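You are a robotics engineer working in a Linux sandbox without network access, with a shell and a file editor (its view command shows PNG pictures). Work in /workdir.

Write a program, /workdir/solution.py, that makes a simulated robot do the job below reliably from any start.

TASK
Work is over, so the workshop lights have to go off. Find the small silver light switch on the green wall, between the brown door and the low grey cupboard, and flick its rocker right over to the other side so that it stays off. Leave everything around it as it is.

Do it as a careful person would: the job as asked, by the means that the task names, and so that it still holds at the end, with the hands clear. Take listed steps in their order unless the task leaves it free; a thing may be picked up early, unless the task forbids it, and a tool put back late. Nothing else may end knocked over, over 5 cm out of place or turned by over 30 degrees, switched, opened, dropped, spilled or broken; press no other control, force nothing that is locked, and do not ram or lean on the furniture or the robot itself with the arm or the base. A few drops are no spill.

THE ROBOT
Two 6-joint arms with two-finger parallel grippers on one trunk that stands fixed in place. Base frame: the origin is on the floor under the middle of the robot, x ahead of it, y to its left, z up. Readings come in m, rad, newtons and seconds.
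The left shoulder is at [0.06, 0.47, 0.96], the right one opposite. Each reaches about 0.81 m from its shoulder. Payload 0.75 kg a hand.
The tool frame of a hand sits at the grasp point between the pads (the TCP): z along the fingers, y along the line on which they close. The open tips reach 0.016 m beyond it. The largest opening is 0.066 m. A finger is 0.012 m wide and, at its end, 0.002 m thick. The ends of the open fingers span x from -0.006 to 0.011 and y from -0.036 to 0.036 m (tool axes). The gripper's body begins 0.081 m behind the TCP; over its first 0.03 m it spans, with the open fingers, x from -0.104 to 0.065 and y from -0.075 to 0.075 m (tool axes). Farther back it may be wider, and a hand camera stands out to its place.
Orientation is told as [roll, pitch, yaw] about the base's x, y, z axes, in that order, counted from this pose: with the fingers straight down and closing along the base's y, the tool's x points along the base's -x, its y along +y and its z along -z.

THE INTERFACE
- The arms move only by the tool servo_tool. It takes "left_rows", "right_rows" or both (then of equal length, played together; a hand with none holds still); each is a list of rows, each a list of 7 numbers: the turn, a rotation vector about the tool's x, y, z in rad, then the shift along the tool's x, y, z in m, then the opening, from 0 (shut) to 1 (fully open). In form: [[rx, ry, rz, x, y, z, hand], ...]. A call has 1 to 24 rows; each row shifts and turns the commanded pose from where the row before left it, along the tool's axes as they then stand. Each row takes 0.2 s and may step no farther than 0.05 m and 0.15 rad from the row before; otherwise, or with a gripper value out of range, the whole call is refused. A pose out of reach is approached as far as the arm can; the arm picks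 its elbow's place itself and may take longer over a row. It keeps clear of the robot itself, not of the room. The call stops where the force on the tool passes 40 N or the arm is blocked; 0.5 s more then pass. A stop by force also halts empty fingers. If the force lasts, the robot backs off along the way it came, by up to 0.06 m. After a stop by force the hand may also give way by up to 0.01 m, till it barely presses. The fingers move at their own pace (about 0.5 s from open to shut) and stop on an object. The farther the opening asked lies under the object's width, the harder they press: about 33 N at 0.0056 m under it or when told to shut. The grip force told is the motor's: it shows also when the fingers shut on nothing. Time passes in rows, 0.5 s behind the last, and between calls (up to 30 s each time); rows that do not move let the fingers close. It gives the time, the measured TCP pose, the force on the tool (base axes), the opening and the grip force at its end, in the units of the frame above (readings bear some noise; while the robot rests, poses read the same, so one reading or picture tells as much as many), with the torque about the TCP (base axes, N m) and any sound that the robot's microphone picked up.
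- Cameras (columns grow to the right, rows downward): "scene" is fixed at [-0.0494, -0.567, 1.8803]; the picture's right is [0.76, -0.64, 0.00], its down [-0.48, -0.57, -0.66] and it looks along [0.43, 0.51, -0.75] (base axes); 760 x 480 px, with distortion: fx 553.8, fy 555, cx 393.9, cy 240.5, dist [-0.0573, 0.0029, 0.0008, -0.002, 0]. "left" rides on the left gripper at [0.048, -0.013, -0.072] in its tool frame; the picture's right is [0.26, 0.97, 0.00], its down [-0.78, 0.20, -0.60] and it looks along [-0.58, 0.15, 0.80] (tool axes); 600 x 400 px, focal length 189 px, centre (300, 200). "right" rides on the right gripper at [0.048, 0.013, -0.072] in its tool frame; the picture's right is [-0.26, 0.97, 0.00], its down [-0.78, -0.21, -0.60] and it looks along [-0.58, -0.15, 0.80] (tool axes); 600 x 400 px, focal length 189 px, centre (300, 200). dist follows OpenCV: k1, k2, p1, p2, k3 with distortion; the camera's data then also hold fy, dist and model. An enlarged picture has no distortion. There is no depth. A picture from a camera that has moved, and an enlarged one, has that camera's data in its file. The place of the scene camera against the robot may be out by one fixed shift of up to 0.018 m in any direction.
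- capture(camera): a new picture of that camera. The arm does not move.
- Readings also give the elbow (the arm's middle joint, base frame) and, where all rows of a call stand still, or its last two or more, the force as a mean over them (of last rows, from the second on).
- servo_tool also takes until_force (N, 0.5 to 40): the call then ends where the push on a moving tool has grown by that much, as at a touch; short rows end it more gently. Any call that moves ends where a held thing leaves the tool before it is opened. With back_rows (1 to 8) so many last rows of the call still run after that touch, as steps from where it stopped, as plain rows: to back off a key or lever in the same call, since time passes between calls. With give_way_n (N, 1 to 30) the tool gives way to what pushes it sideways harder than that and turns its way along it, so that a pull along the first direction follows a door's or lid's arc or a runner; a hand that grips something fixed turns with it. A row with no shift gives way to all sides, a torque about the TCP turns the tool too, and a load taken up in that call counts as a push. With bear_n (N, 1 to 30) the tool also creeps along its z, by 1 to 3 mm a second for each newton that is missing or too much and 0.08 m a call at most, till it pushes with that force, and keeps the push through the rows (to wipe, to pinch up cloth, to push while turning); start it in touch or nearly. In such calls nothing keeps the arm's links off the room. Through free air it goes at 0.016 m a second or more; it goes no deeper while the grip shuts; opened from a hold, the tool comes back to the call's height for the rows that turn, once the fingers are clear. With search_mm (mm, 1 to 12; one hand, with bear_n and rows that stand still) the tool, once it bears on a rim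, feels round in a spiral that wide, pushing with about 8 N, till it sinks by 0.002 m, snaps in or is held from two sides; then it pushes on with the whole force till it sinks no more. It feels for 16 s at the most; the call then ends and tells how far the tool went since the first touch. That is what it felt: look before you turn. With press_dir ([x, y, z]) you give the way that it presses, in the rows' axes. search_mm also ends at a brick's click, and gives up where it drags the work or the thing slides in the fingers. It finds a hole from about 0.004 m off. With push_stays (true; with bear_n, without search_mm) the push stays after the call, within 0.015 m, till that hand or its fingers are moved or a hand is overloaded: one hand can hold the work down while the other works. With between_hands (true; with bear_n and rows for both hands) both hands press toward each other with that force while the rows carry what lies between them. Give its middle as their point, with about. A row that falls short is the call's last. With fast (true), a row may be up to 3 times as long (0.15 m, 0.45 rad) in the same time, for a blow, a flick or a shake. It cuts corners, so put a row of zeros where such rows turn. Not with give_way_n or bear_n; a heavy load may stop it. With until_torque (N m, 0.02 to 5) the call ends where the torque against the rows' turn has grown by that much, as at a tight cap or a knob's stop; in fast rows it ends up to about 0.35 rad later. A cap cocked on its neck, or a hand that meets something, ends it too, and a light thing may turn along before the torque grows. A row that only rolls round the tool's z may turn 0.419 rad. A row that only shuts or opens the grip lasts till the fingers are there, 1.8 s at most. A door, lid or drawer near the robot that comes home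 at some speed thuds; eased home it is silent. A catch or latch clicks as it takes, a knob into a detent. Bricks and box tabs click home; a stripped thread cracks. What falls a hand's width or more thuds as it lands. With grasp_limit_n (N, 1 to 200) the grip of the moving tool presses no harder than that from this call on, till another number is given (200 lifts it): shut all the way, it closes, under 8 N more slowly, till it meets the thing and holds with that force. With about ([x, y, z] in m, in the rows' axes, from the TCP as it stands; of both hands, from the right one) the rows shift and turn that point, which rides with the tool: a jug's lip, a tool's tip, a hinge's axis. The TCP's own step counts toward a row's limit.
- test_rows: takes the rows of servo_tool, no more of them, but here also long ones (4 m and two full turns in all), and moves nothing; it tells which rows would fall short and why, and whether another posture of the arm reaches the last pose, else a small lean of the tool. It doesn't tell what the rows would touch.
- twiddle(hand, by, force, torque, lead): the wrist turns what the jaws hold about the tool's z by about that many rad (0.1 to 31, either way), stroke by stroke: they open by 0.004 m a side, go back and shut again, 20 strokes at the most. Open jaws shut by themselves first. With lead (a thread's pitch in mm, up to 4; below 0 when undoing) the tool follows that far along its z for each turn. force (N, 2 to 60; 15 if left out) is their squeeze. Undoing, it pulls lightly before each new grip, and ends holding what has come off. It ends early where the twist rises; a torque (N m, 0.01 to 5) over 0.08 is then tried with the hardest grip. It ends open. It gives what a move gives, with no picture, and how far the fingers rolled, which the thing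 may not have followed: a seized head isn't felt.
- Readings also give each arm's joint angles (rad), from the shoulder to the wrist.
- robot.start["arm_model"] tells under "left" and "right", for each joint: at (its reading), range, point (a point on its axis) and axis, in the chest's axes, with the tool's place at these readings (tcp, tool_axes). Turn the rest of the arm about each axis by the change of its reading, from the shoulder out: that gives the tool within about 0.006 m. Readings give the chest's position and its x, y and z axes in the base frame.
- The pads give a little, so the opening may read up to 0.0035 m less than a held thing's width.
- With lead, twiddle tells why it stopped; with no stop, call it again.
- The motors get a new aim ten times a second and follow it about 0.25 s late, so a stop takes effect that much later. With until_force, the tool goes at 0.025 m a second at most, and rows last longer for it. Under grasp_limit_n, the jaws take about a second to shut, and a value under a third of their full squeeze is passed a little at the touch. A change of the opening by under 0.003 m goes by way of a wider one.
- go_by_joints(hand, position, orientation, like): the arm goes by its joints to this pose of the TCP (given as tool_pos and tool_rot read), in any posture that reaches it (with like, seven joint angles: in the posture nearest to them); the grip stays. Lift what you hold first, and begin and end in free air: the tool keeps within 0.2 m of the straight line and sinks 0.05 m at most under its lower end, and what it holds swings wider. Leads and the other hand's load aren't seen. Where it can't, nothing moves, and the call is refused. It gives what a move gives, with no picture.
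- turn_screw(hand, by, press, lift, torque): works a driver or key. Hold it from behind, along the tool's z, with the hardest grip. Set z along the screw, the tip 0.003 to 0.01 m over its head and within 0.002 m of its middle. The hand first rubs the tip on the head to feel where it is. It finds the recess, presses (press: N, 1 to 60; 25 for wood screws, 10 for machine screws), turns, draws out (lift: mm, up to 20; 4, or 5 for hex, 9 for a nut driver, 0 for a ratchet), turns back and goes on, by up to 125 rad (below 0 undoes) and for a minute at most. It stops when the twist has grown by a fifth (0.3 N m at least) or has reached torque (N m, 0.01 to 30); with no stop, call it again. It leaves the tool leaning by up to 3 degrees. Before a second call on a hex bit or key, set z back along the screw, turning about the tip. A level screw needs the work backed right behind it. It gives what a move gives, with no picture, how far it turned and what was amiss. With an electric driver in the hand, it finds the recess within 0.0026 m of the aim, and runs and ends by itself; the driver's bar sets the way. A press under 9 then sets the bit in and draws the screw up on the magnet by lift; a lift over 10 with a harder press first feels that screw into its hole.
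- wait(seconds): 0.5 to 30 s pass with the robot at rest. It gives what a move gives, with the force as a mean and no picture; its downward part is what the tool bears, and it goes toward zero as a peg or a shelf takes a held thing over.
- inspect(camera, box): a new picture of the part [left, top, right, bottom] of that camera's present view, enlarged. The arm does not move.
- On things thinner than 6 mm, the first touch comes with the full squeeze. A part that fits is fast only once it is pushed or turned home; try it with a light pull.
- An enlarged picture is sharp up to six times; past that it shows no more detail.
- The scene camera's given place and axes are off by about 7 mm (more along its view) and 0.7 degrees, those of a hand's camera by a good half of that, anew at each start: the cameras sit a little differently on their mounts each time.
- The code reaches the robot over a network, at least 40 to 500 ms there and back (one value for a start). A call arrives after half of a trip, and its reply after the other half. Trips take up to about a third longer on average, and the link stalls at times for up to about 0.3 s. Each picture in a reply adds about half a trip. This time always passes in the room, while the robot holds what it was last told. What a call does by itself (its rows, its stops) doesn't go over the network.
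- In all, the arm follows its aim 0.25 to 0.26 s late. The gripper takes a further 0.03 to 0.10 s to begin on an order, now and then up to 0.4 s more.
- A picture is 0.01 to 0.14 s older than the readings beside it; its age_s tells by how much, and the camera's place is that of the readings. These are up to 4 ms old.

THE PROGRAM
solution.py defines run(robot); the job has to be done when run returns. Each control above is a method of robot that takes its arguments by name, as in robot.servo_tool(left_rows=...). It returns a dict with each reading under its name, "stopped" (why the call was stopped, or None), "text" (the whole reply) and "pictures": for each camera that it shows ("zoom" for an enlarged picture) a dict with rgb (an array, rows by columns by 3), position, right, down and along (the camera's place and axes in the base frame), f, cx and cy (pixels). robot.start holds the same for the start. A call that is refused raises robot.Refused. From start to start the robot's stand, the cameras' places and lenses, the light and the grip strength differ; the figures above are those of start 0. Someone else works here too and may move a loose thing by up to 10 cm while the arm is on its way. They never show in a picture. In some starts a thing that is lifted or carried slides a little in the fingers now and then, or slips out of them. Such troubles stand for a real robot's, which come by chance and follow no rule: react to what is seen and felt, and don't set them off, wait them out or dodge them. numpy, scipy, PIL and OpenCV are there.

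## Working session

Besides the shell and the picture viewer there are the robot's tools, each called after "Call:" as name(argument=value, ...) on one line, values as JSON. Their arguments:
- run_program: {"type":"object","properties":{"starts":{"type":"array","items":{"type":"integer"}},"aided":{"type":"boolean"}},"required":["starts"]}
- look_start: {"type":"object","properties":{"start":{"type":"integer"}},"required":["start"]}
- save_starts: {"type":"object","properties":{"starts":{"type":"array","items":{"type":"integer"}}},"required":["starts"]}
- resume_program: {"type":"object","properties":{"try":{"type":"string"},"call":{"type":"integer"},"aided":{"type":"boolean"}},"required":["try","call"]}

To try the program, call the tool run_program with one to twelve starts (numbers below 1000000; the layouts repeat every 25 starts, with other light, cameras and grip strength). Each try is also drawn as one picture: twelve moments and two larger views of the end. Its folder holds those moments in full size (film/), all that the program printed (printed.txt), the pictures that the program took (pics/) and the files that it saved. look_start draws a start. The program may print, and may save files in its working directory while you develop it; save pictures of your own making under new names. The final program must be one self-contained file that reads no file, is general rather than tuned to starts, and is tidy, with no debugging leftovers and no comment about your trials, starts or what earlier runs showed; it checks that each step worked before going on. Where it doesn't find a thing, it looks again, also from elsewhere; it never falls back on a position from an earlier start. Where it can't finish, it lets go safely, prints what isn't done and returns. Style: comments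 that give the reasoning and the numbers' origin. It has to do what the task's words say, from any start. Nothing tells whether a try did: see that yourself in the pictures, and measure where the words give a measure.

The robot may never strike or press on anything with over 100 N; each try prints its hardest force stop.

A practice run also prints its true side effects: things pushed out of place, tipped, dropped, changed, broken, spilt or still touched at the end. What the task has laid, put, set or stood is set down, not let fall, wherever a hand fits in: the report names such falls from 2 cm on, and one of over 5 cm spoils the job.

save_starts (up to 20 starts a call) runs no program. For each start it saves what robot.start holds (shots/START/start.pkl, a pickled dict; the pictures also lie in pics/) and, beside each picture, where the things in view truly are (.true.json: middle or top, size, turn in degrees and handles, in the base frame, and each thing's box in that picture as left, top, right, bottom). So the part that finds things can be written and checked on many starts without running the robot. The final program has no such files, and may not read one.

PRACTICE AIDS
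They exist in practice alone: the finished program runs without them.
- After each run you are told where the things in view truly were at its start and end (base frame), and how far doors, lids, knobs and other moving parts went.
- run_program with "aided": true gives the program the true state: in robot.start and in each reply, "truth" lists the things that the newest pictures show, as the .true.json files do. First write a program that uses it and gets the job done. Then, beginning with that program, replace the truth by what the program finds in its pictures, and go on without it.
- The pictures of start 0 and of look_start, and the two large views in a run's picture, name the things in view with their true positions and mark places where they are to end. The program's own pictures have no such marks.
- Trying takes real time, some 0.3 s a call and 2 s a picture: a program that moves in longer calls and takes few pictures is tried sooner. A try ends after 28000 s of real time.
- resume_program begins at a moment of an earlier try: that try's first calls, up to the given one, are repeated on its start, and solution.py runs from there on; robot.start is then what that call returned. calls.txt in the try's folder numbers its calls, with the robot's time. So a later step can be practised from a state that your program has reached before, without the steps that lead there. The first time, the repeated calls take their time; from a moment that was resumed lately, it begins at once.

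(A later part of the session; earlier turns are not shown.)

View /workdir/dev/a.png

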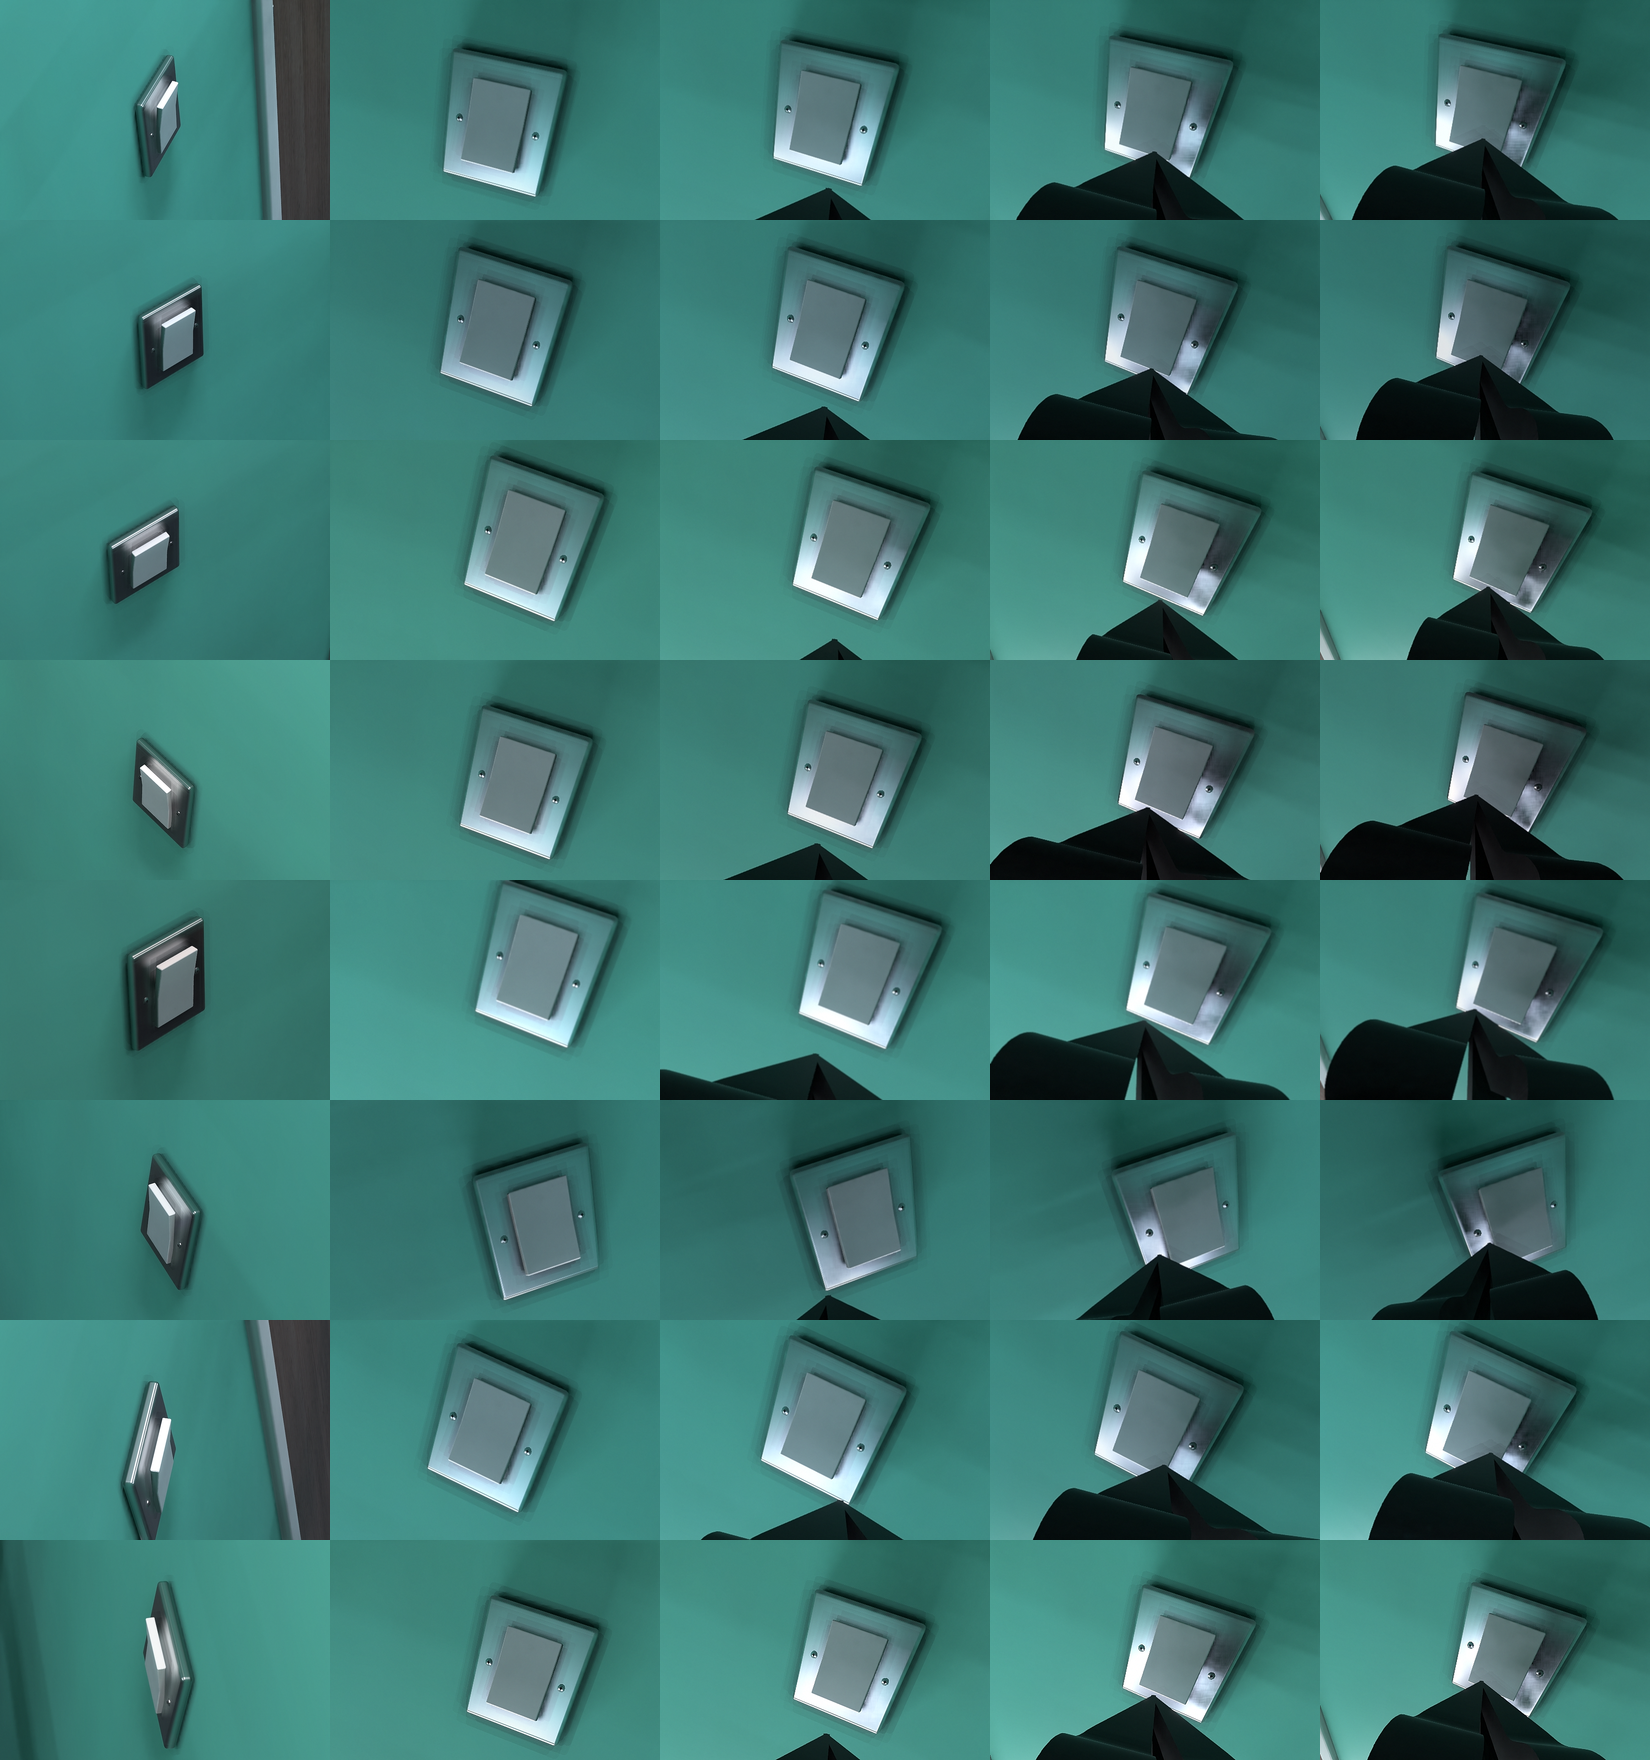

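```bash
cd /workdir; python3 - <<'E'
import pickle, numpy as np, os
from PIL import Image
ids=sorted(map(int,os.listdir('shots')))[:16]
sheet=Image.new('RGB',(4*400,4*240+480))
for k,i in enumerate(ids):
    s=pickle.load(open(f'shots/{i}/start.pkl','rb'))
    sheet.paste(Image.fromarray(s['pictures']['left']['rgb']).crop((200,110,400,230)).resize((400,240),Image.BICUBIC),((k%4)*400,(k//4)*240))
for k,s in enumerate([1,3,7,11]):
    log=pickle.load(open(f'runs/005_start{s}/log.pkl','rb'))
    c=[r['pictures']['left'] for n,r in log if n=='cap'][0]
    sheet.paste(Image.fromarray(c['rgb']).crop((200,110,400,230)).resize((400,240),Image.BICUBIC),(k*400,960))
    c=[r['pictures']['left'] for n,r in log if n=='touch'][-2]
    sheet.paste(Image.fromarray(c['rgb']).crop((200,110,400,230)).resize((400,240),Image.BICUBIC),(k*400,1200))
sheet.save('dev/a.png')
E
```

```text
(no output)
```

View /workdir/dev/a.png

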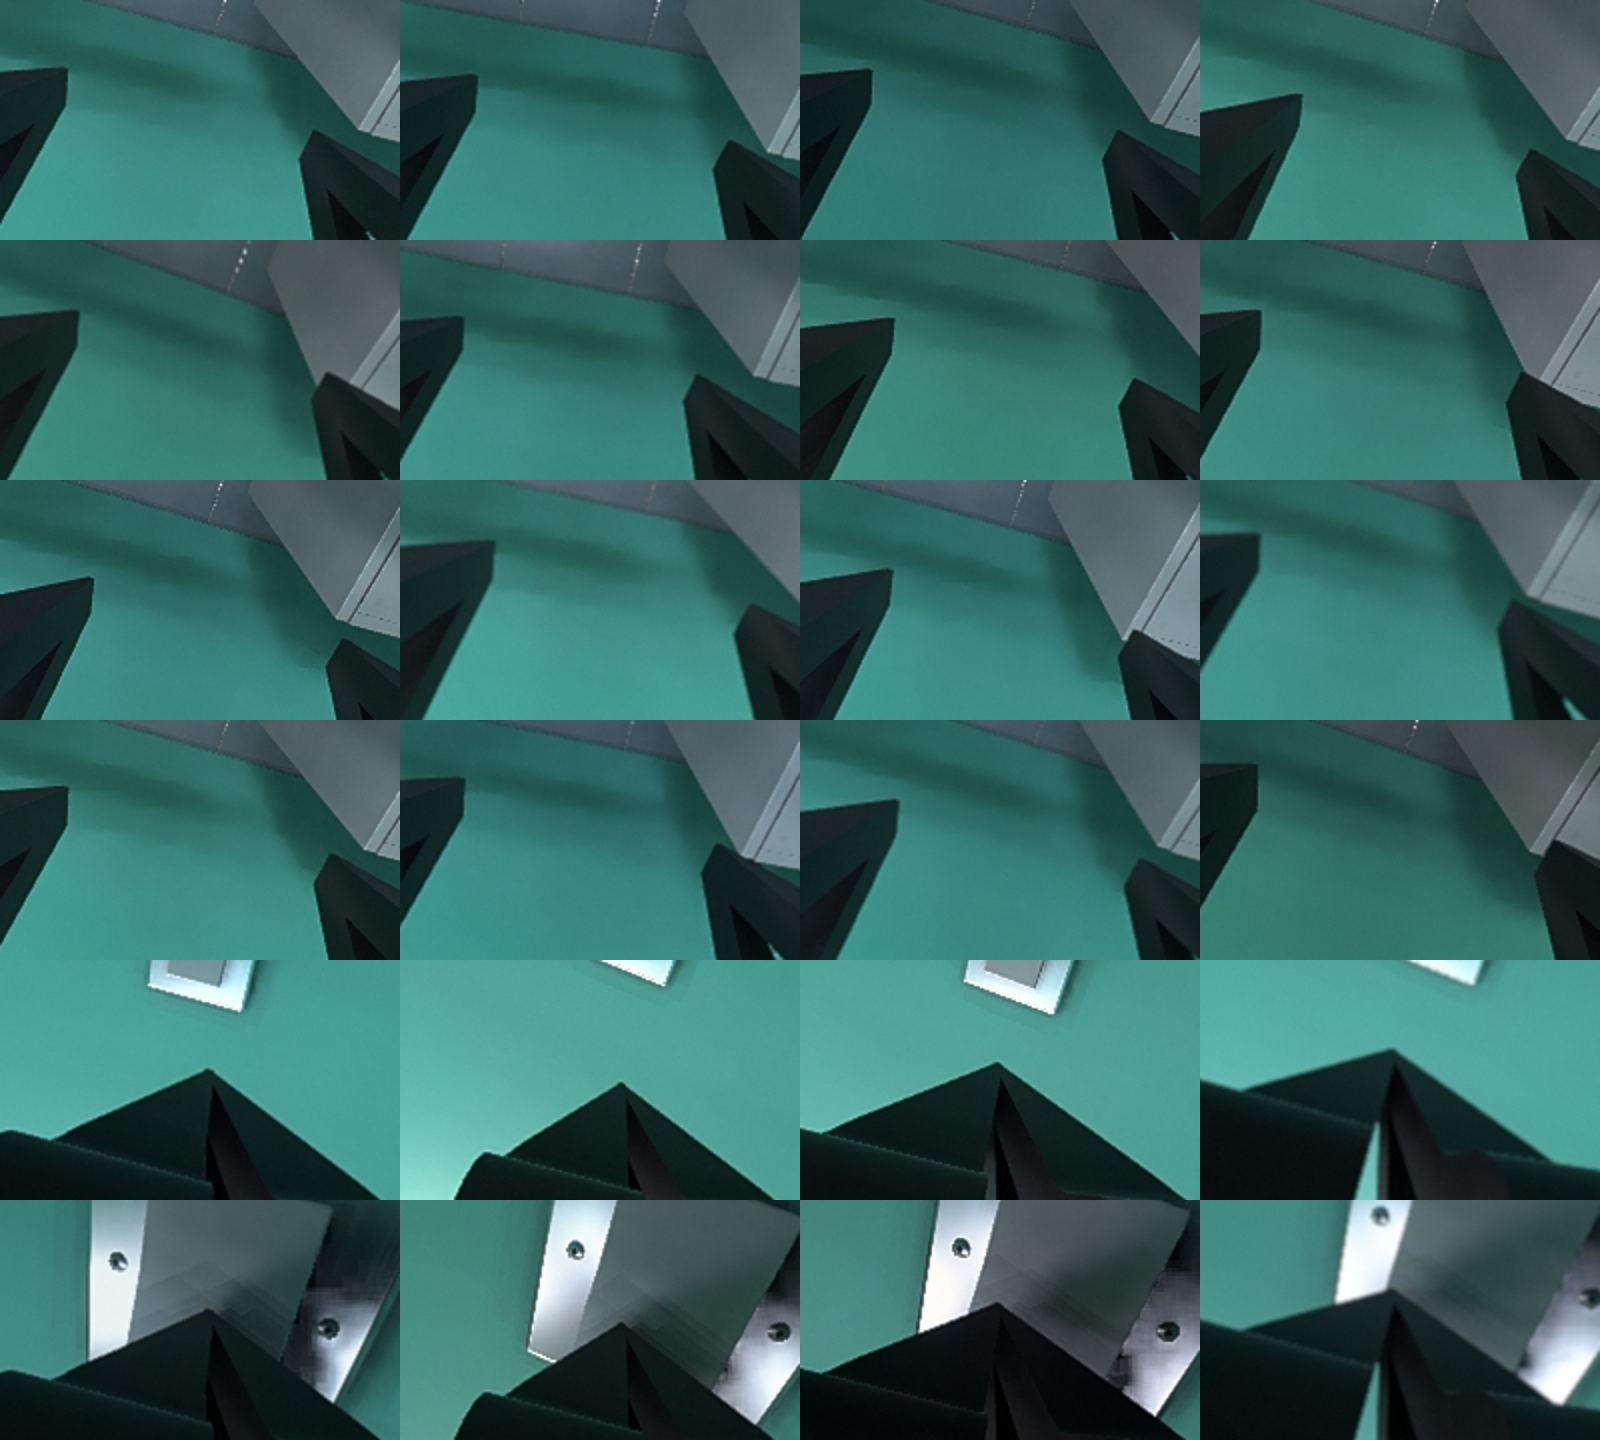

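```bash
cd /workdir; cat > dev/tips.py <<'E'
import pickle, numpy as np, os, cv2
from scipy.spatial.transform import Rotation as Rot
from scipy.optimize import least_squares
R0=np.diag([-1.,1,-1])
def pose(r,h):
    return np.array(r[h+'_tool_pos']),Rot.from_euler('xyz',r[h+'_tool_rot']).as_matrix()@R0
out=[]
for i in sorted(map(int,os.listdir('shots'))):
    s=pickle.load(open(f'shots/{i}/start.pkl','rb'))
    h='left';pic=s['pictures'][h];p,R=pose(s,h)
    g=cv2.GaussianBlur(pic['rgb'][...,1].astype(np.float32),(0,0),.6)
    pts=[]
    for (x0,x1,d) in ((200,290,(.8,-.85)),(320,410,(-.16,-1.05))):
        w=g[120:230,x0:x1]
        m=(w<52).astype(np.uint8)
        m=cv2.morphologyEx(m,cv2.MORPH_OPEN,np.ones((2,2),np.uint8))
        n,l,st,_=cv2.connectedComponentsWithStats(m)
        k=1+np.argmax(st[1:,4]);v,u=np.nonzero(l==k)
        j=np.argmax(u*d[0]+v*d[1]);pts.append((u[j]+x0,v[j]+120))
    A=np.array([pic['right'],pic['down'],pic['along']])@R
    c=R.T@(pic['position']-p)
    rays=[A.T@np.array([(u+.5-300)/189.2,(v+.5-200)/189.2,1]) for u,v in pts]
    W=s[h+'_width']
    # a*r0 - b*r1 = (0,-W,0)
    ab=np.linalg.lstsq(np.c_[rays[0],-rays[1]],[0,-W,0],rcond=None)[0]
    mid=c+(ab[0]*rays[0]+ab[1]*rays[1])/2
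    print(i,pts,W,(mid*1000).round(1),((ab[0]*rays[0]-ab[1]*rays[1])*1000).round(1));out.append(mid)
out=np.array(out)*1000
print(np.median(out,0),out.mean(0),out.std(0))
E
python3 dev/tips.py
```

```text
0 [(np.int64(232), np.int64(145)), (np.int64(357), np.int64(177))] 0.0659 [ 7.4 -2.9 17.3] [  0.8 -65.9   0.4]
1 [(np.int64(238), np.int64(149)), (np.int64(365), np.int64(182))] 0.0659 [ 7.4  1.1 13.9] [  0.9 -65.9   0.4]
2 [(np.int64(236), np.int64(146)), (np.int64(359), np.int64(176))] 0.0659 [ 7.  -1.1 18.4] [ -0.1 -65.9  -0.1]
3 [(np.int64(250), np.int64(159)), (np.int64(366), np.int64(186))] 0.066 [ 0.9  5.6 19.9] [ -0.2 -66.   -0.1]
4 [(np.int64(239), np.int64(147)), (np.int64(364), np.int64(178))] 0.0663 [ 7.9  0.6 16.9] [  0.3 -66.3   0.1]
5 [(np.int64(231), np.int64(149)), (np.int64(349), np.int64(179))] 0.0658 [ 2.7 -4.5 21.5] [  0.8 -65.8   0.4]
6 [(np.int64(247), np.int64(151)), (np.int64(367), np.int64(181))] 0.0658 [ 5.6  3.8 18. ] [  0.5 -65.8   0.2]
7 [(np.int64(230), np.int64(147)), (np.int64(361), np.int64(177))] 0.0657 [ 9.  -2.5 12.7] [ -0.7 -65.7  -0.3]
8 [(np.int64(246), np.int64(160)), (np.int64(371), np.int64(191))] 0.0659 [ 3.7  5.  11.5] [  0.8 -65.9   0.4]
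9 [(np.int64(246), np.int64(142)), (np.int64(376), np.int64(174))] 0.066 [12.7  4.4 13.8] [ -0.3 -66.   -0.1]
10 [(np.int64(245), np.int64(156)), (np.int64(367), np.int64(187))] 0.0659 [ 4.5  4.3 15. ] [  0.8 -65.9   0.4]
11 [(np.int64(228), np.int64(138)), (np.int64(357), np.int64(172))] 0.0659 [11.  -4.6 16.1] [  0.8 -65.9   0.4]
12 [(np.int64(234), np.int64(145)), (np.int64(366), np.int64(178))] 0.0661 [ 9.4 -0.8 12.1] [  0.3 -66.1   0.1]
13 [(np.int64(231), np.int64(140)), (np.int64(359), np.int64(173))] 0.066 [ 9.9 -3.4 16.3] [  0.7 -66.    0.3]
14 [(np.int64(249), np.int64(152)), (np.int64(370), np.int64(181))] 0.0659 [ 6.6  5.2 17.8] [ -0.1 -65.9  -0. ]
15 [(np.int64(229), np.int64(133)), (np.int64(377), np.int64(172))] 0.0662 [17.5 -1.4  5.2] [  0.6 -66.2   0.2]
16 [(np.int64(243), np.int64(139)), (np.int64(372), np.int64(173))] 0.0659 [12.5  2.6 14.8] [  0.7 -65.9   0.3]
17 [(np.int64(231), np.int64(144)), (np.int64(364), np.int64(176))] 0.066 [10.7 -1.6 12.2] [ -0.3 -66.   -0.1]
18 [(np.int64(235), np.int64(153)), (np.int64(363), np.int64(184))] 0.0659 [ 5.9 -0.2 12.6] [  0.2 -65.9   0.1]
19 [(np.int64(237), np.int64(138)), (np.int64(369), np.int64(171))] 0.0662 [12.7 -0.  14.1] [ -0.  -66.2  -0. ]
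20 [(np.int64(242), np.int64(157)), (np.int64(364), np.int64(186))] 0.0657 [ 3.2  2.2 15.7] [  0.2 -65.7   0.1]
21 [(np.int64(245), np.int64(154)), (np.int64(364), np.int64(182))] 0.0661 [ 3.7  3.7 19.2] [ -0.1 -66.1  -0.1]
22 [(np.int64(242), np.int64(151)), (np.int64(369), np.int64(181))] 0.0657 [ 7.9  2.5 13.3] [ -0.3 -65.7  -0.1]
23 [(np.int64(240), np.int64(151)), (np.int64(364), np.int64(181))] 0.066 [ 6.   1.7 16.1] [ -0. -66.  -0.]
24 [(np.int64(238), np.int64(138)), (np.int64(362), np.int64(169))] 0.0658 [11.4 -1.2 19.9] [ -0.  -65.8  -0. ]
25 [(np.int64(234), np.int64(149)), (np.int64(364), np.int64(182))] 0.066 [ 7.6 -0.4 11.9] [  0.9 -66.    0.4]
26 [(np.int64(240), np.int64(144)), (np.int64(364), np.int64(174))] 0.066 [ 9.   0.5 18.2] [ -0.3 -66.   -0.1]
27 [(np.int64(239), np.int64(151)), (np.int64(366), np.int64(183))] 0.0661 [ 7.   1.8 13.6] [  0.7 -66.1   0.4]
28 [(np.int64(237), np.int64(138)), (np.int64(369), np.int64(172))] 0.0661 [12.8  0.1 13.7] [  0.4 -66.1   0.2]
29 [(np.int64(246), np.int64(142)), (np.int64(376), np.int64(175))] 0.0659 [12.   4.4 13.1] [  0.2 -65.9   0.1]
130 [(np.int64(241), np.int64(137)), (np.int64(370), np.int64(170))] 0.0659 [13.2  1.4 15.8] [  0.3 -65.9   0.1]
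231 [(np.int64(241), np.int64(151)), (np.int64(366), np.int64(182))] 0.066 [ 6.7  2.  15. ] [  0.4 -66.    0.2]
332 [(np.int64(239), np.int64(155)), (np.int64(364), np.int64(185))] 0.0663 [ 4.5  1.7 14.6] [  0.1 -66.3   0.1]
433 [(np.int64(234), np.int64(128)), (np.int64(377), np.int64(166))] 0.0659 [21.2 -1.  10.4] [  0.4 -65.9   0.2]
534 [(np.int64(242), np.int64(139)), (np.int64(369), np.int64(171))] 0.0661 [12.   1.3 17.3] [  0.1 -66.1   0. ]
1635 [(np.int64(245), np.int64(145)), (np.int64(374), np.int64(179))] 0.0662 [10.3  3.8 12.9] [  1.  -66.2   0.4]
2736 [(np.int64(230), np.int64(147)), (np.int64(363), np.int64(179))] 0.066 [ 9.8 -2.3 11.4] [ -0. -66.  -0.]
3837 [(np.int64(233), np.int64(136)), (np.int64(364), np.int64(169))] 0.066 [12.7 -2.3 15.2] [  0. -66.   0.]
4938 [(np.int64(244), np.int64(151)), (np.int64(359), np.int64(181))] 0.066 [ 1.9  1.9 23.6] [  1.1 -66.    0.5]
50039 [(np.int64(230), np.int64(141)), (np.int64(354), np.int64(173))] 0.066 [ 8.3 -4.7 19.2] [  0.7 -66.    0.3]
60140 [(np.int64(245), np.int64(143)), (np.int64(375), np.int64(178))] 0.066 [11.4  4.2 12.6] [  1.2 -66.    0.5]
70241 [(np.int64(235), np.int64(151)), (np.int64(362), np.int64(182))] 0.0658 [ 6.6 -0.6 13.5] [  0.3 -65.8   0.1]
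80342 [(np.int64(238), np.int64(157)), (np.int64(367), np.int64(188))] 0.0659 [ 5.2  2.2 10.3] [  0.4 -65.9   0.2]
90443 [(np.int64(231), np.int64(142)), (np.int64(352), np.int64(173))] 0.066 [ 6.8 -5.1 21.5] [  0.6 -66.    0.2]
900544 [(np.int64(238), np.int64(138)), (np.int64(371), np.int64(172))] 0.0656 [13.8  0.7 12.4] [  0.3 -65.6   0.1]
[ 7.94747266  0.66874838 14.82825078] [ 8.66610326  0.62421013 15.12504445] [4.04099751 2.83934423 3.43980163]
```

```bash
cd /workdir; cat > dev/fit.py <<'E'
import pickle, numpy as np, cv2, time
from scipy.spatial.transform import Rotation
from scipy.optimize import least_squares
from scipy.ndimage import map_coordinates
SH=dict(ph=.043,px=.002,rw=.019,rh=.027,r0=.005,r1=.0115,rm=.005)
def outline(up,S=SH):
    a=S['ph'];ps=[]
    def seg(p,q,n):
        p,q=np.array(p),np.array(q)
        for i in range(n): ps.append((p+(q-p)*i/n,p+(q-p)*(i+1)/n))
    c=a-.005
    for s in(-1,1):
        seg((S['px'],s*a,-c),(S['px'],s*a,c),4);seg((S['px'],-c,s*a),(S['px'],c,s*a),4)
    w,h=S['rw'],S['rh']
    for s in(-1,1):
        seg((-S['rm'],s*w,0),(-S['r1'],s*w,up*(h-.001)),2);seg((-S['rm'],s*w,0),(-S['r0'],s*w,-up*(h-.001)),2)
    seg((-S['r1'],-w+.001,up*h),(-S['r1'],w-.001,up*h),3);seg((-S['r0'],-w+.001,-up*h),(-S['r0'],w-.001,-up*h),3)
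    return np.array(ps)
def project(pic,X):
    d=(X-pic['position'])@np.array([pic['right'],pic['down'],pic['along']]).T
    return d[...,:2]/d[...,2:]*pic['f']+[pic['cx']-.5,pic['cy']-.5]
def ray(pic,u):
    d=pic['along']+pic['right']*(u[0]+.5-pic['cx'])/pic['f']+pic['down']*(u[1]+.5-pic['cy'])/pic['f']
    return d
def pieces(pic,model,x):
    e=project(pic,x[:3]+Rotation.from_rotvec(x[3:]).apply(model.reshape(-1,3))).reshape(-1,2,2)
    t=e[:,1]-e[:,0];n=np.c_[-t[:,1],t[:,0]]/np.linalg.norm(t,axis=1)[:,None]
    return e,n
def grads(rgb,sig):
    im=cv2.GaussianBlur(np.log(rgb.astype(np.float32)+20),(0,0),sig)
    return cv2.Sobel(im,-1,1,0)/8*sig,cv2.Sobel(im,-1,0,1)/8*sig
def coarse(pic,model,guess,reach,scales):
    depth=(guess-pic['position'])@pic['along'];mm=pic['f']/depth/1000
    gx,gy=grads(pic['rgb'],max(1,.5*mm))
    K=12;maps=[]
    k=int(2*mm)*2+1
    for a in np.arange(K)*np.pi/K:
        s=np.linalg.norm(gx*np.cos(a)+gy*np.sin(a),axis=2)-np.linalg.norm(gy*np.cos(a)-gx*np.sin(a),axis=2)
        s=np.maximum(s,0);s=s/(s+.04)
        maps.append(np.pad(cv2.GaussianBlur(cv2.dilate(s,np.ones((int(2*mm)|1,)*2)),(0,0),mm),1))
    maps=np.array(maps)
    g=np.arange(-reach,reach+1e-9,.002)*1000*mm
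    sh=np.stack(np.meshgrid(g,g),-1).reshape(-1,2)
    best=[]
    for sc in scales:
        for roll in np.radians([-8,-4,0,4,8]):
            x=np.r_[pic['position']+(guess-pic['position'])*sc,roll,0,0]
            e,n=pieces(pic,model,x)
            o=np.round(np.arctan2(n[:,1],n[:,0])/np.pi*K).astype(int)%K
            uv=np.round(e.mean(1)[None]+sh[:,None]).astype(int)+1
            s=maps[o,uv[...,1].clip(0,maps.shape[1]-1),uv[...,0].clip(0,maps.shape[2]-1)].mean(1)
            j=s.argmax()
            x[:3]=pic['position']+ray(pic,project(pic,guess)+sh[j])*depth*sc
            best.append((s[j],x))
    best.sort(key=lambda b:-b[0])
    return best
def measure(pic,G,model,x,r,mm):
    e,n=pieces(pic,model,x)
    off=np.arange(-r,r+1e-9,.2)
    t=np.linspace(.1,.9,7)
    P=(e[:,0,None]+(e[:,1]-e[:,0])[:,None]*t[:,None])[:,None]+(n[:,None]*off[:,None]*mm)[:,:,None]
    P=P.astype(np.float32).reshape(len(e),-1,2)
    g=sum(cv2.remap(G[i],P,None,cv2.INTER_LINEAR)*n[:,i,None,None] for i in(0,1))
    s=np.linalg.norm(g.reshape(len(e),len(off),7,3).mean(2),axis=2)
    peak=np.zeros_like(s,bool);peak[:,1:-1]=(s[:,1:-1]>=s[:,:-2])&(s[:,1:-1]>s[:,2:])
    w=peak*s/(s+.04)*np.exp(-.5*(off/(r*.6))**2)
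    j=w.argmax(1);i=np.arange(len(e))
    return e.mean(1)+n*off[j,None]*mm,n,(peak*s/(s+.02))[i,j],off[j]
def refine(pic,model,x,slack=np.radians(5)):
    depth=(x[:3]-pic['position'])@pic['along'];mm=pic['f']/depth/1000
    G=grads(pic['rgb'],max(1,.35*mm))
    for r in(5,4,3,2,2):
        q,n,w,off=measure(pic,G,model,x,r,mm)
        def res(x):
            d=((pieces(pic,model,x)[0].mean(1)-q)*n).sum(1)/mm/.5
            return np.r_[np.sqrt(w)*np.sign(d)*np.sqrt(np.log1p(d*d)),x[3:]/slack]
        x=least_squares(res,x,x_scale=[.001]*3+[.02]*3).x
    q,n,w,off=measure(pic,G,model,x,2,mm)
    return x,(w*np.exp(-.5*(off/.7)**2)).mean(),(q,n,w,off,mm)
def fit(pic,guess,up=1,reach=.03,scales=np.arange(.88,1.13,.03),S=SH):
    model=outline(up,S)
    c=coarse(pic,model,guess,reach,scales)
    return max((refine(pic,model,x) for s,x in c[:3]),key=lambda r:r[1])
def draw(pic,model,x):
    im=pic['rgb'].copy()
    for a,b in pieces(pic,model,x)[0]:
        cv2.line(im,tuple((a*16).astype(int)),tuple(((a+(b-a)*.6)*16).astype(int)),(255,0,0),1,cv2.LINE_AA,4)
    return im
if __name__=='__main__':
    from PIL import Image
    np.set_printoptions(suppress=True,linewidth=200)
    SS=[1,2,3,7,11,19,29,332];res=[]
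    sheet=Image.new('RGB',(5*330,8*220))
    for j,s in enumerate(SS):
        log=pickle.load(open(f'runs/005_start{s}/log.pkl','rb'))
        C=np.array(log[0][1]['truth'][0]['centre'])+[.005,0,0]
        pics=[r['pictures']['zoom'] for n,r in log if n in('zoom','scenezoom')]
        for k,p in enumerate(pics):
            t=time.time()
            x,q,m=fit(p,C,reach=.04);x2,q2,_=fit(p,C,up=-1,reach=.04)
            print(s,k,((x[:3]-C)*1000).round(1),np.degrees(x[3:]).round(1),round(q,2),round(q2,2),round(time.time()-t,1))
            res.append((s,k,p,x,m))
            sheet.paste(Image.fromarray(draw(p,outline(1),x)).resize((330,220),Image.LANCZOS),(k*330,j*220))
    sheet.save('dev/a.png');pickle.dump(res,open('dev/res.pkl','wb'))
E
python3 dev/fit.py
```

```text
1 0 [-20.   42.7  27.2] [-1.9 -0.8 -1.7] 0.76 0.71 2.5
1 1 [-3.4  4.7  9.2] [-4.4  0.7 -0.1] 0.77 0.67 1.6
1 2 [-2.9  2.6  5.3] [-4.1  0.5  0.1] 0.74 0.64 1.5
1 3 [-4.1  1.9  1.9] [-3.9  3.1  1.2] 0.67 0.62 1.7
1 4 [ 3.7 -0.3  3.8] [-4.2 -1.4 -4.3] 0.64 0.66 1.7
2 0 [-19.    2.4  -1.9] [-0.7 -0.4 -2.2] 0.77 0.6 1.7
2 1 [-6.5  4.  -0.4] [0.3 0.  1.4] 0.75 0.67 1.0
2 2 [-2.5  3.1 -0.7] [0.3 0.1 1.2] 0.77 0.69 1.1
2 3 [ 1.3  2.1 -0.4] [-0.8 -1.  -1.1] 0.71 0.64 1.2
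2 4 [9.5 0.5 1.3] [ 0.2 -0.7 -8.3] 0.68 0.63 1.1
3 0 [-37.6  48.2  56.2] [0.6 0.6 0.6] 0.7 0.67 1.3
3 1 [ 4.8 19.6 -9.9] [1.8 0.5 1.3] 0.73 0.71 1.0
3 2 [ 7.5 17.  -4.2] [ 1.2 -0.1  1.8] 0.73 0.68 1.0
3 3 [ 7.5 16.3 -1.9] [1.  0.2 1.5] 0.75 0.68 1.0
3 4 [15.7 14.8  0.9] [ 0.9 -0.3 -6.1] 0.73 0.69 1.0
7 0 [-15.6  -4.6 -21.3] [-1.2  1.4 -0.1] 0.71 0.66 1.4
7 1 [12.3 16.8  7.6] [ 0.3 -2.6 -0.7] 0.67 0.71 1.1
7 2 [ 2.7 11.5  2.2] [ 0.2 -0.9  3.9] 0.72 0.69 1.1
7 3 [ 7.5 12.1  1.1] [0.6 2.8 1.7] 0.71 0.7 1.4
7 4 [13.7 11.4  1.5] [ 0.4 -1.1 -5.9] 0.72 0.64 1.1
11 0 [-2.2 -5.9  0.7] [-1.7 -1.5 -2.7] 0.78 0.66 1.4
11 1 [  9.5  24.2 -20.1] [1.5 0.  2.3] 0.71 0.7 0.9
11 2 [  9.   18.9 -14.7] [0.8 0.5 3.3] 0.74 0.68 1.0
11 3 [  4.7  16.  -14.3] [1.  1.4 0.4] 0.69 0.69 1.2
11 4 [ 14.4  14.8 -10.1] [ 0.7 -2.2 -0.9] 0.71 0.54 1.2
19 0 [-30.6 -47.9  33.9] [ 0.2  0.1 -0.1] 0.72 0.68 1.9
19 1 [-24.6  27.4  16.4] [ 0.6  0.5 -3.8] 0.68 0.59 1.4
19 2 [-17.9  24.1  11.2] [-0.   0.3 -2.8] 0.69 0.64 1.5
19 3 [-13.8  22.4  10.3] [ 1.6 -1.1 -1.5] 0.63 0.56 1.4
19 4 [-12.2  22.5  11. ] [ 0.1 -1.9 -1. ] 0.61 0.53 1.7
29 0 [-1.7 25.2 -1. ] [ 0.7 -0.2  0.2] 0.76 0.62 1.8
29 1 [-14.    1.4   1. ] [ 5.5 -3.6 -0.3] 0.77 0.68 1.2
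29 2 [-10.   -2.5  -2.5] [ 6.  -4.1 -0.5] 0.7 0.65 1.3
29 3 [-7.6 -2.2 -4. ] [ 6.1 -4.8  0.4] 0.7 0.64 1.4
29 4 [-8.7  1.6 -3. ] [ 6.3 -1.4  1. ] 0.62 0.6 1.4
332 0 [  19.1   60.9 -102. ] [-3.6  1.8  0.8] 0.66 0.57 2.1
332 1 [15.2 24.3 11.5] [ 1.  -2.2 -2.1] 0.69 0.7 1.5
332 2 [ 8.9 20.2  7.1] [ 0.7 -2.3  1.4] 0.74 0.67 1.5
332 3 [13.8 16.7  7. ] [ 0.9 -3.3  0.1] 0.68 0.67 1.5
332 4 [12.4 15.8  4.3] [ 0.8 -2.8  0.2] 0.7 0.69 1.3
```

View /workdir/dev/a.png

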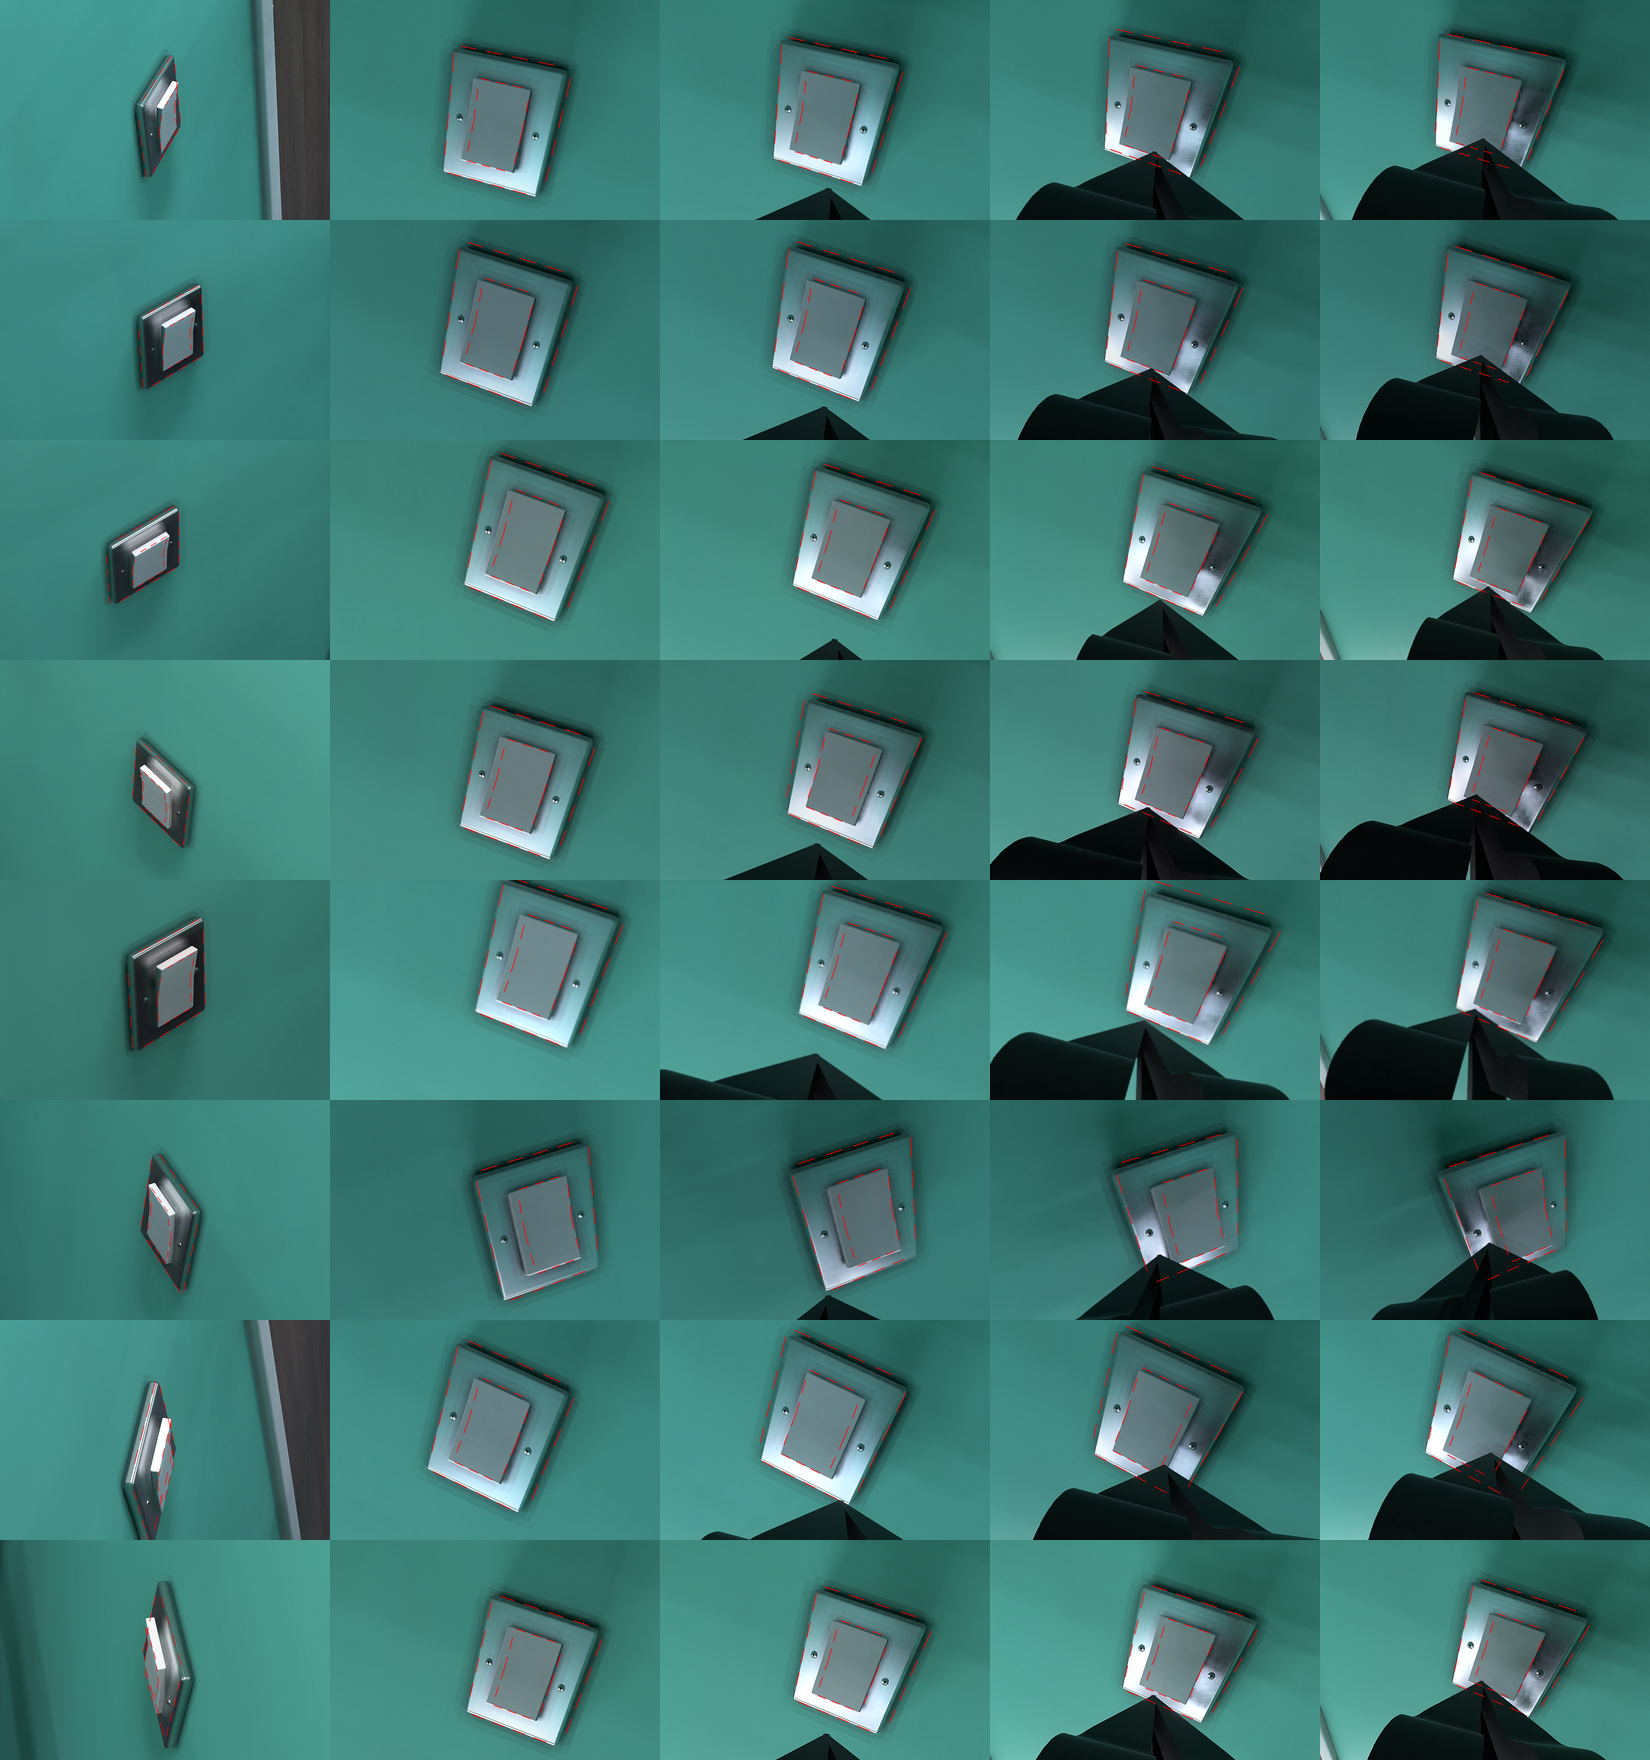

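```bash
cd /workdir; cat > dev/cal.py <<'E'
import sys;sys.path.insert(0,'dev')
from fit import *
from PIL import Image
np.set_printoptions(suppress=True,linewidth=200)
S=dict(SH);S['rw']=.022;S['px']=.001;S['ph']=.0425
res=[r for r in pickle.load(open('dev/res.pkl','rb')) if r[1]<3]
keys=['px','rw','rh','r0','r1','rm']
xs=[fit(p,x[:3],reach=.01,S=S)[0] for s,k,p,x,m in res]
for it in range(4):
    ms=[];
    for i,(s,k,p,x,m) in enumerate(res):
        xs[i],q,m=refine(p,outline(1,S),xs[i],slack=np.radians(1 if k==0 else 5));ms.append(m)
    def f(v):
        T=dict(S);T.update(zip(keys,v[:6]));M=outline(1,T);out=[]
        for i,(s,k,p,x,_) in enumerate(res):
            q,n,w,off,mm=ms[i];x=v[6+6*i:12+6*i]
            d=((pieces(p,M,x)[0].mean(1)-q)*n).sum(1)/mm/.5
            out+=[np.sqrt(w)*np.sign(d)*np.sqrt(np.log1p(d*d)),x[3:]/np.radians(1 if k==0 else 5)]
        out.append([(v[0]-.001)*1e5])
        return np.concatenate(out)
    v=least_squares(f,np.r_[[S[k] for k in keys],np.ravel(xs)],x_scale=[.001]*6+([.001]*3+[.02]*3)*len(xs),max_nfev=15).x
    S.update(zip(keys,v[:6]));xs=list(v[6:].reshape(-1,6));print({k:round(1000*v,2) for k,v in S.items()})
sheet=Image.new('RGB',(4*420,3*460))
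for i,(s,k,p,x,m) in enumerate(res):
    C=np.array([.59 if s%3==1 and s!=19 or s in(29,332) else .54,.05 if s==3 else 0,1.193])
    print(s,k,((xs[i][:3]-C)*1000).round(1),np.degrees(xs[i][3:]).round(1))
    j={1:0,11:1,19:2,29:3}.get(s)
    if j is None: continue
    u=project(p,xs[i][:3]).astype(int)
    sheet.paste(Image.fromarray(draw(p,outline(1,S),xs[i])).crop((u[0]-168,u[1]-184,u[0]+168,u[1]+184)).resize((420,460),Image.BICUBIC),(j*420,k*460))
sheet.save('dev/a.png')
E
python3 dev/cal.py
```

```text
{'ph': 42.5, 'px': np.float64(1.0), 'rw': np.float64(21.97), 'rh': np.float64(27.03), 'r0': np.float64(4.65), 'r1': np.float64(11.47), 'rm': np.float64(5.41)}
{'ph': 42.5, 'px': np.float64(1.0), 'rw': np.float64(21.98), 'rh': np.float64(27.02), 'r0': np.float64(4.6), 'r1': np.float64(11.52), 'rm': np.float64(5.41)}
{'ph': 42.5, 'px': np.float64(1.0), 'rw': np.float64(21.96), 'rh': np.float64(27.03), 'r0': np.float64(4.58), 'r1': np.float64(11.56), 'rm': np.float64(5.45)}
{'ph': 42.5, 'px': np.float64(1.0), 'rw': np.float64(21.93), 'rh': np.float64(27.03), 'r0': np.float64(4.58), 'r1': np.float64(11.53), 'rm': np.float64(5.54)}
1 0 [-8.7 17.1  9.1] [0.3 0.2 0.4]
1 1 [-0.1  2.  10.1] [-4.8 -0.9  2.9]
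1 2 [-0.2  0.1  6.2] [-4.4 -0.6  2.9]
2 0 [-29.3  10.8   7.9] [ 0.2 -0.3 -0.1]
2 1 [ 2.9 -0.6  1.9] [ 0.1 -1.4  2.4]
2 2 [ 4.4 -0.3  1.5] [ 0.3 -1.6  0.7]
3 0 [-11.4  29.3  18.3] [0.3 0.2 0.7]
3 1 [11.8 15.8 -8.6] [ 1.7 -0.1  3.9]
3 2 [12.5 14.3 -2.7] [ 1.2 -0.4  2.7]
7 0 [-52.1 -47.6  35.4] [ 0.2 -0.3  0.8]
7 1 [10.6 15.5  7.3] [-0.1 -2.6  4.5]
7 2 [10.  12.2  4.7] [ 0.1 -2.6  2.9]
11 0 [  2.  -12.   -2.2] [-0.  -0.4 -0.1]
11 1 [ 15.1  20.8 -19.1] [1.6 0.  5.2]
11 2 [ 14.7  16.  -13.3] [1.  0.  5.4]
19 0 [ -8.4 -11.   -0. ] [-0.4  0.4 -0.7]
19 1 [-19.9  26.7  17.7] [ 0.5 -0.8  3.2]
19 2 [-13.1  23.5  12.6] [-0.3 -0.4  4.4]
29 0 [-3.9 32.4  5.2] [0.6 0.5 0.4]
29 1 [-6.4 -3.3  2.8] [ 5.4 -4.7  1.6]
29 2 [-5.  -2.4 -0.5] [ 5.7 -4.3  1.8]
332 0 [-11.2 -16.4   5.6] [-0.3  0.3 -0.2]
332 1 [15.1 21.6 11.3] [ 0.3 -2.4  5.3]
332 2 [14.5 17.   9.1] [ 0.7 -2.7  3.6]
```

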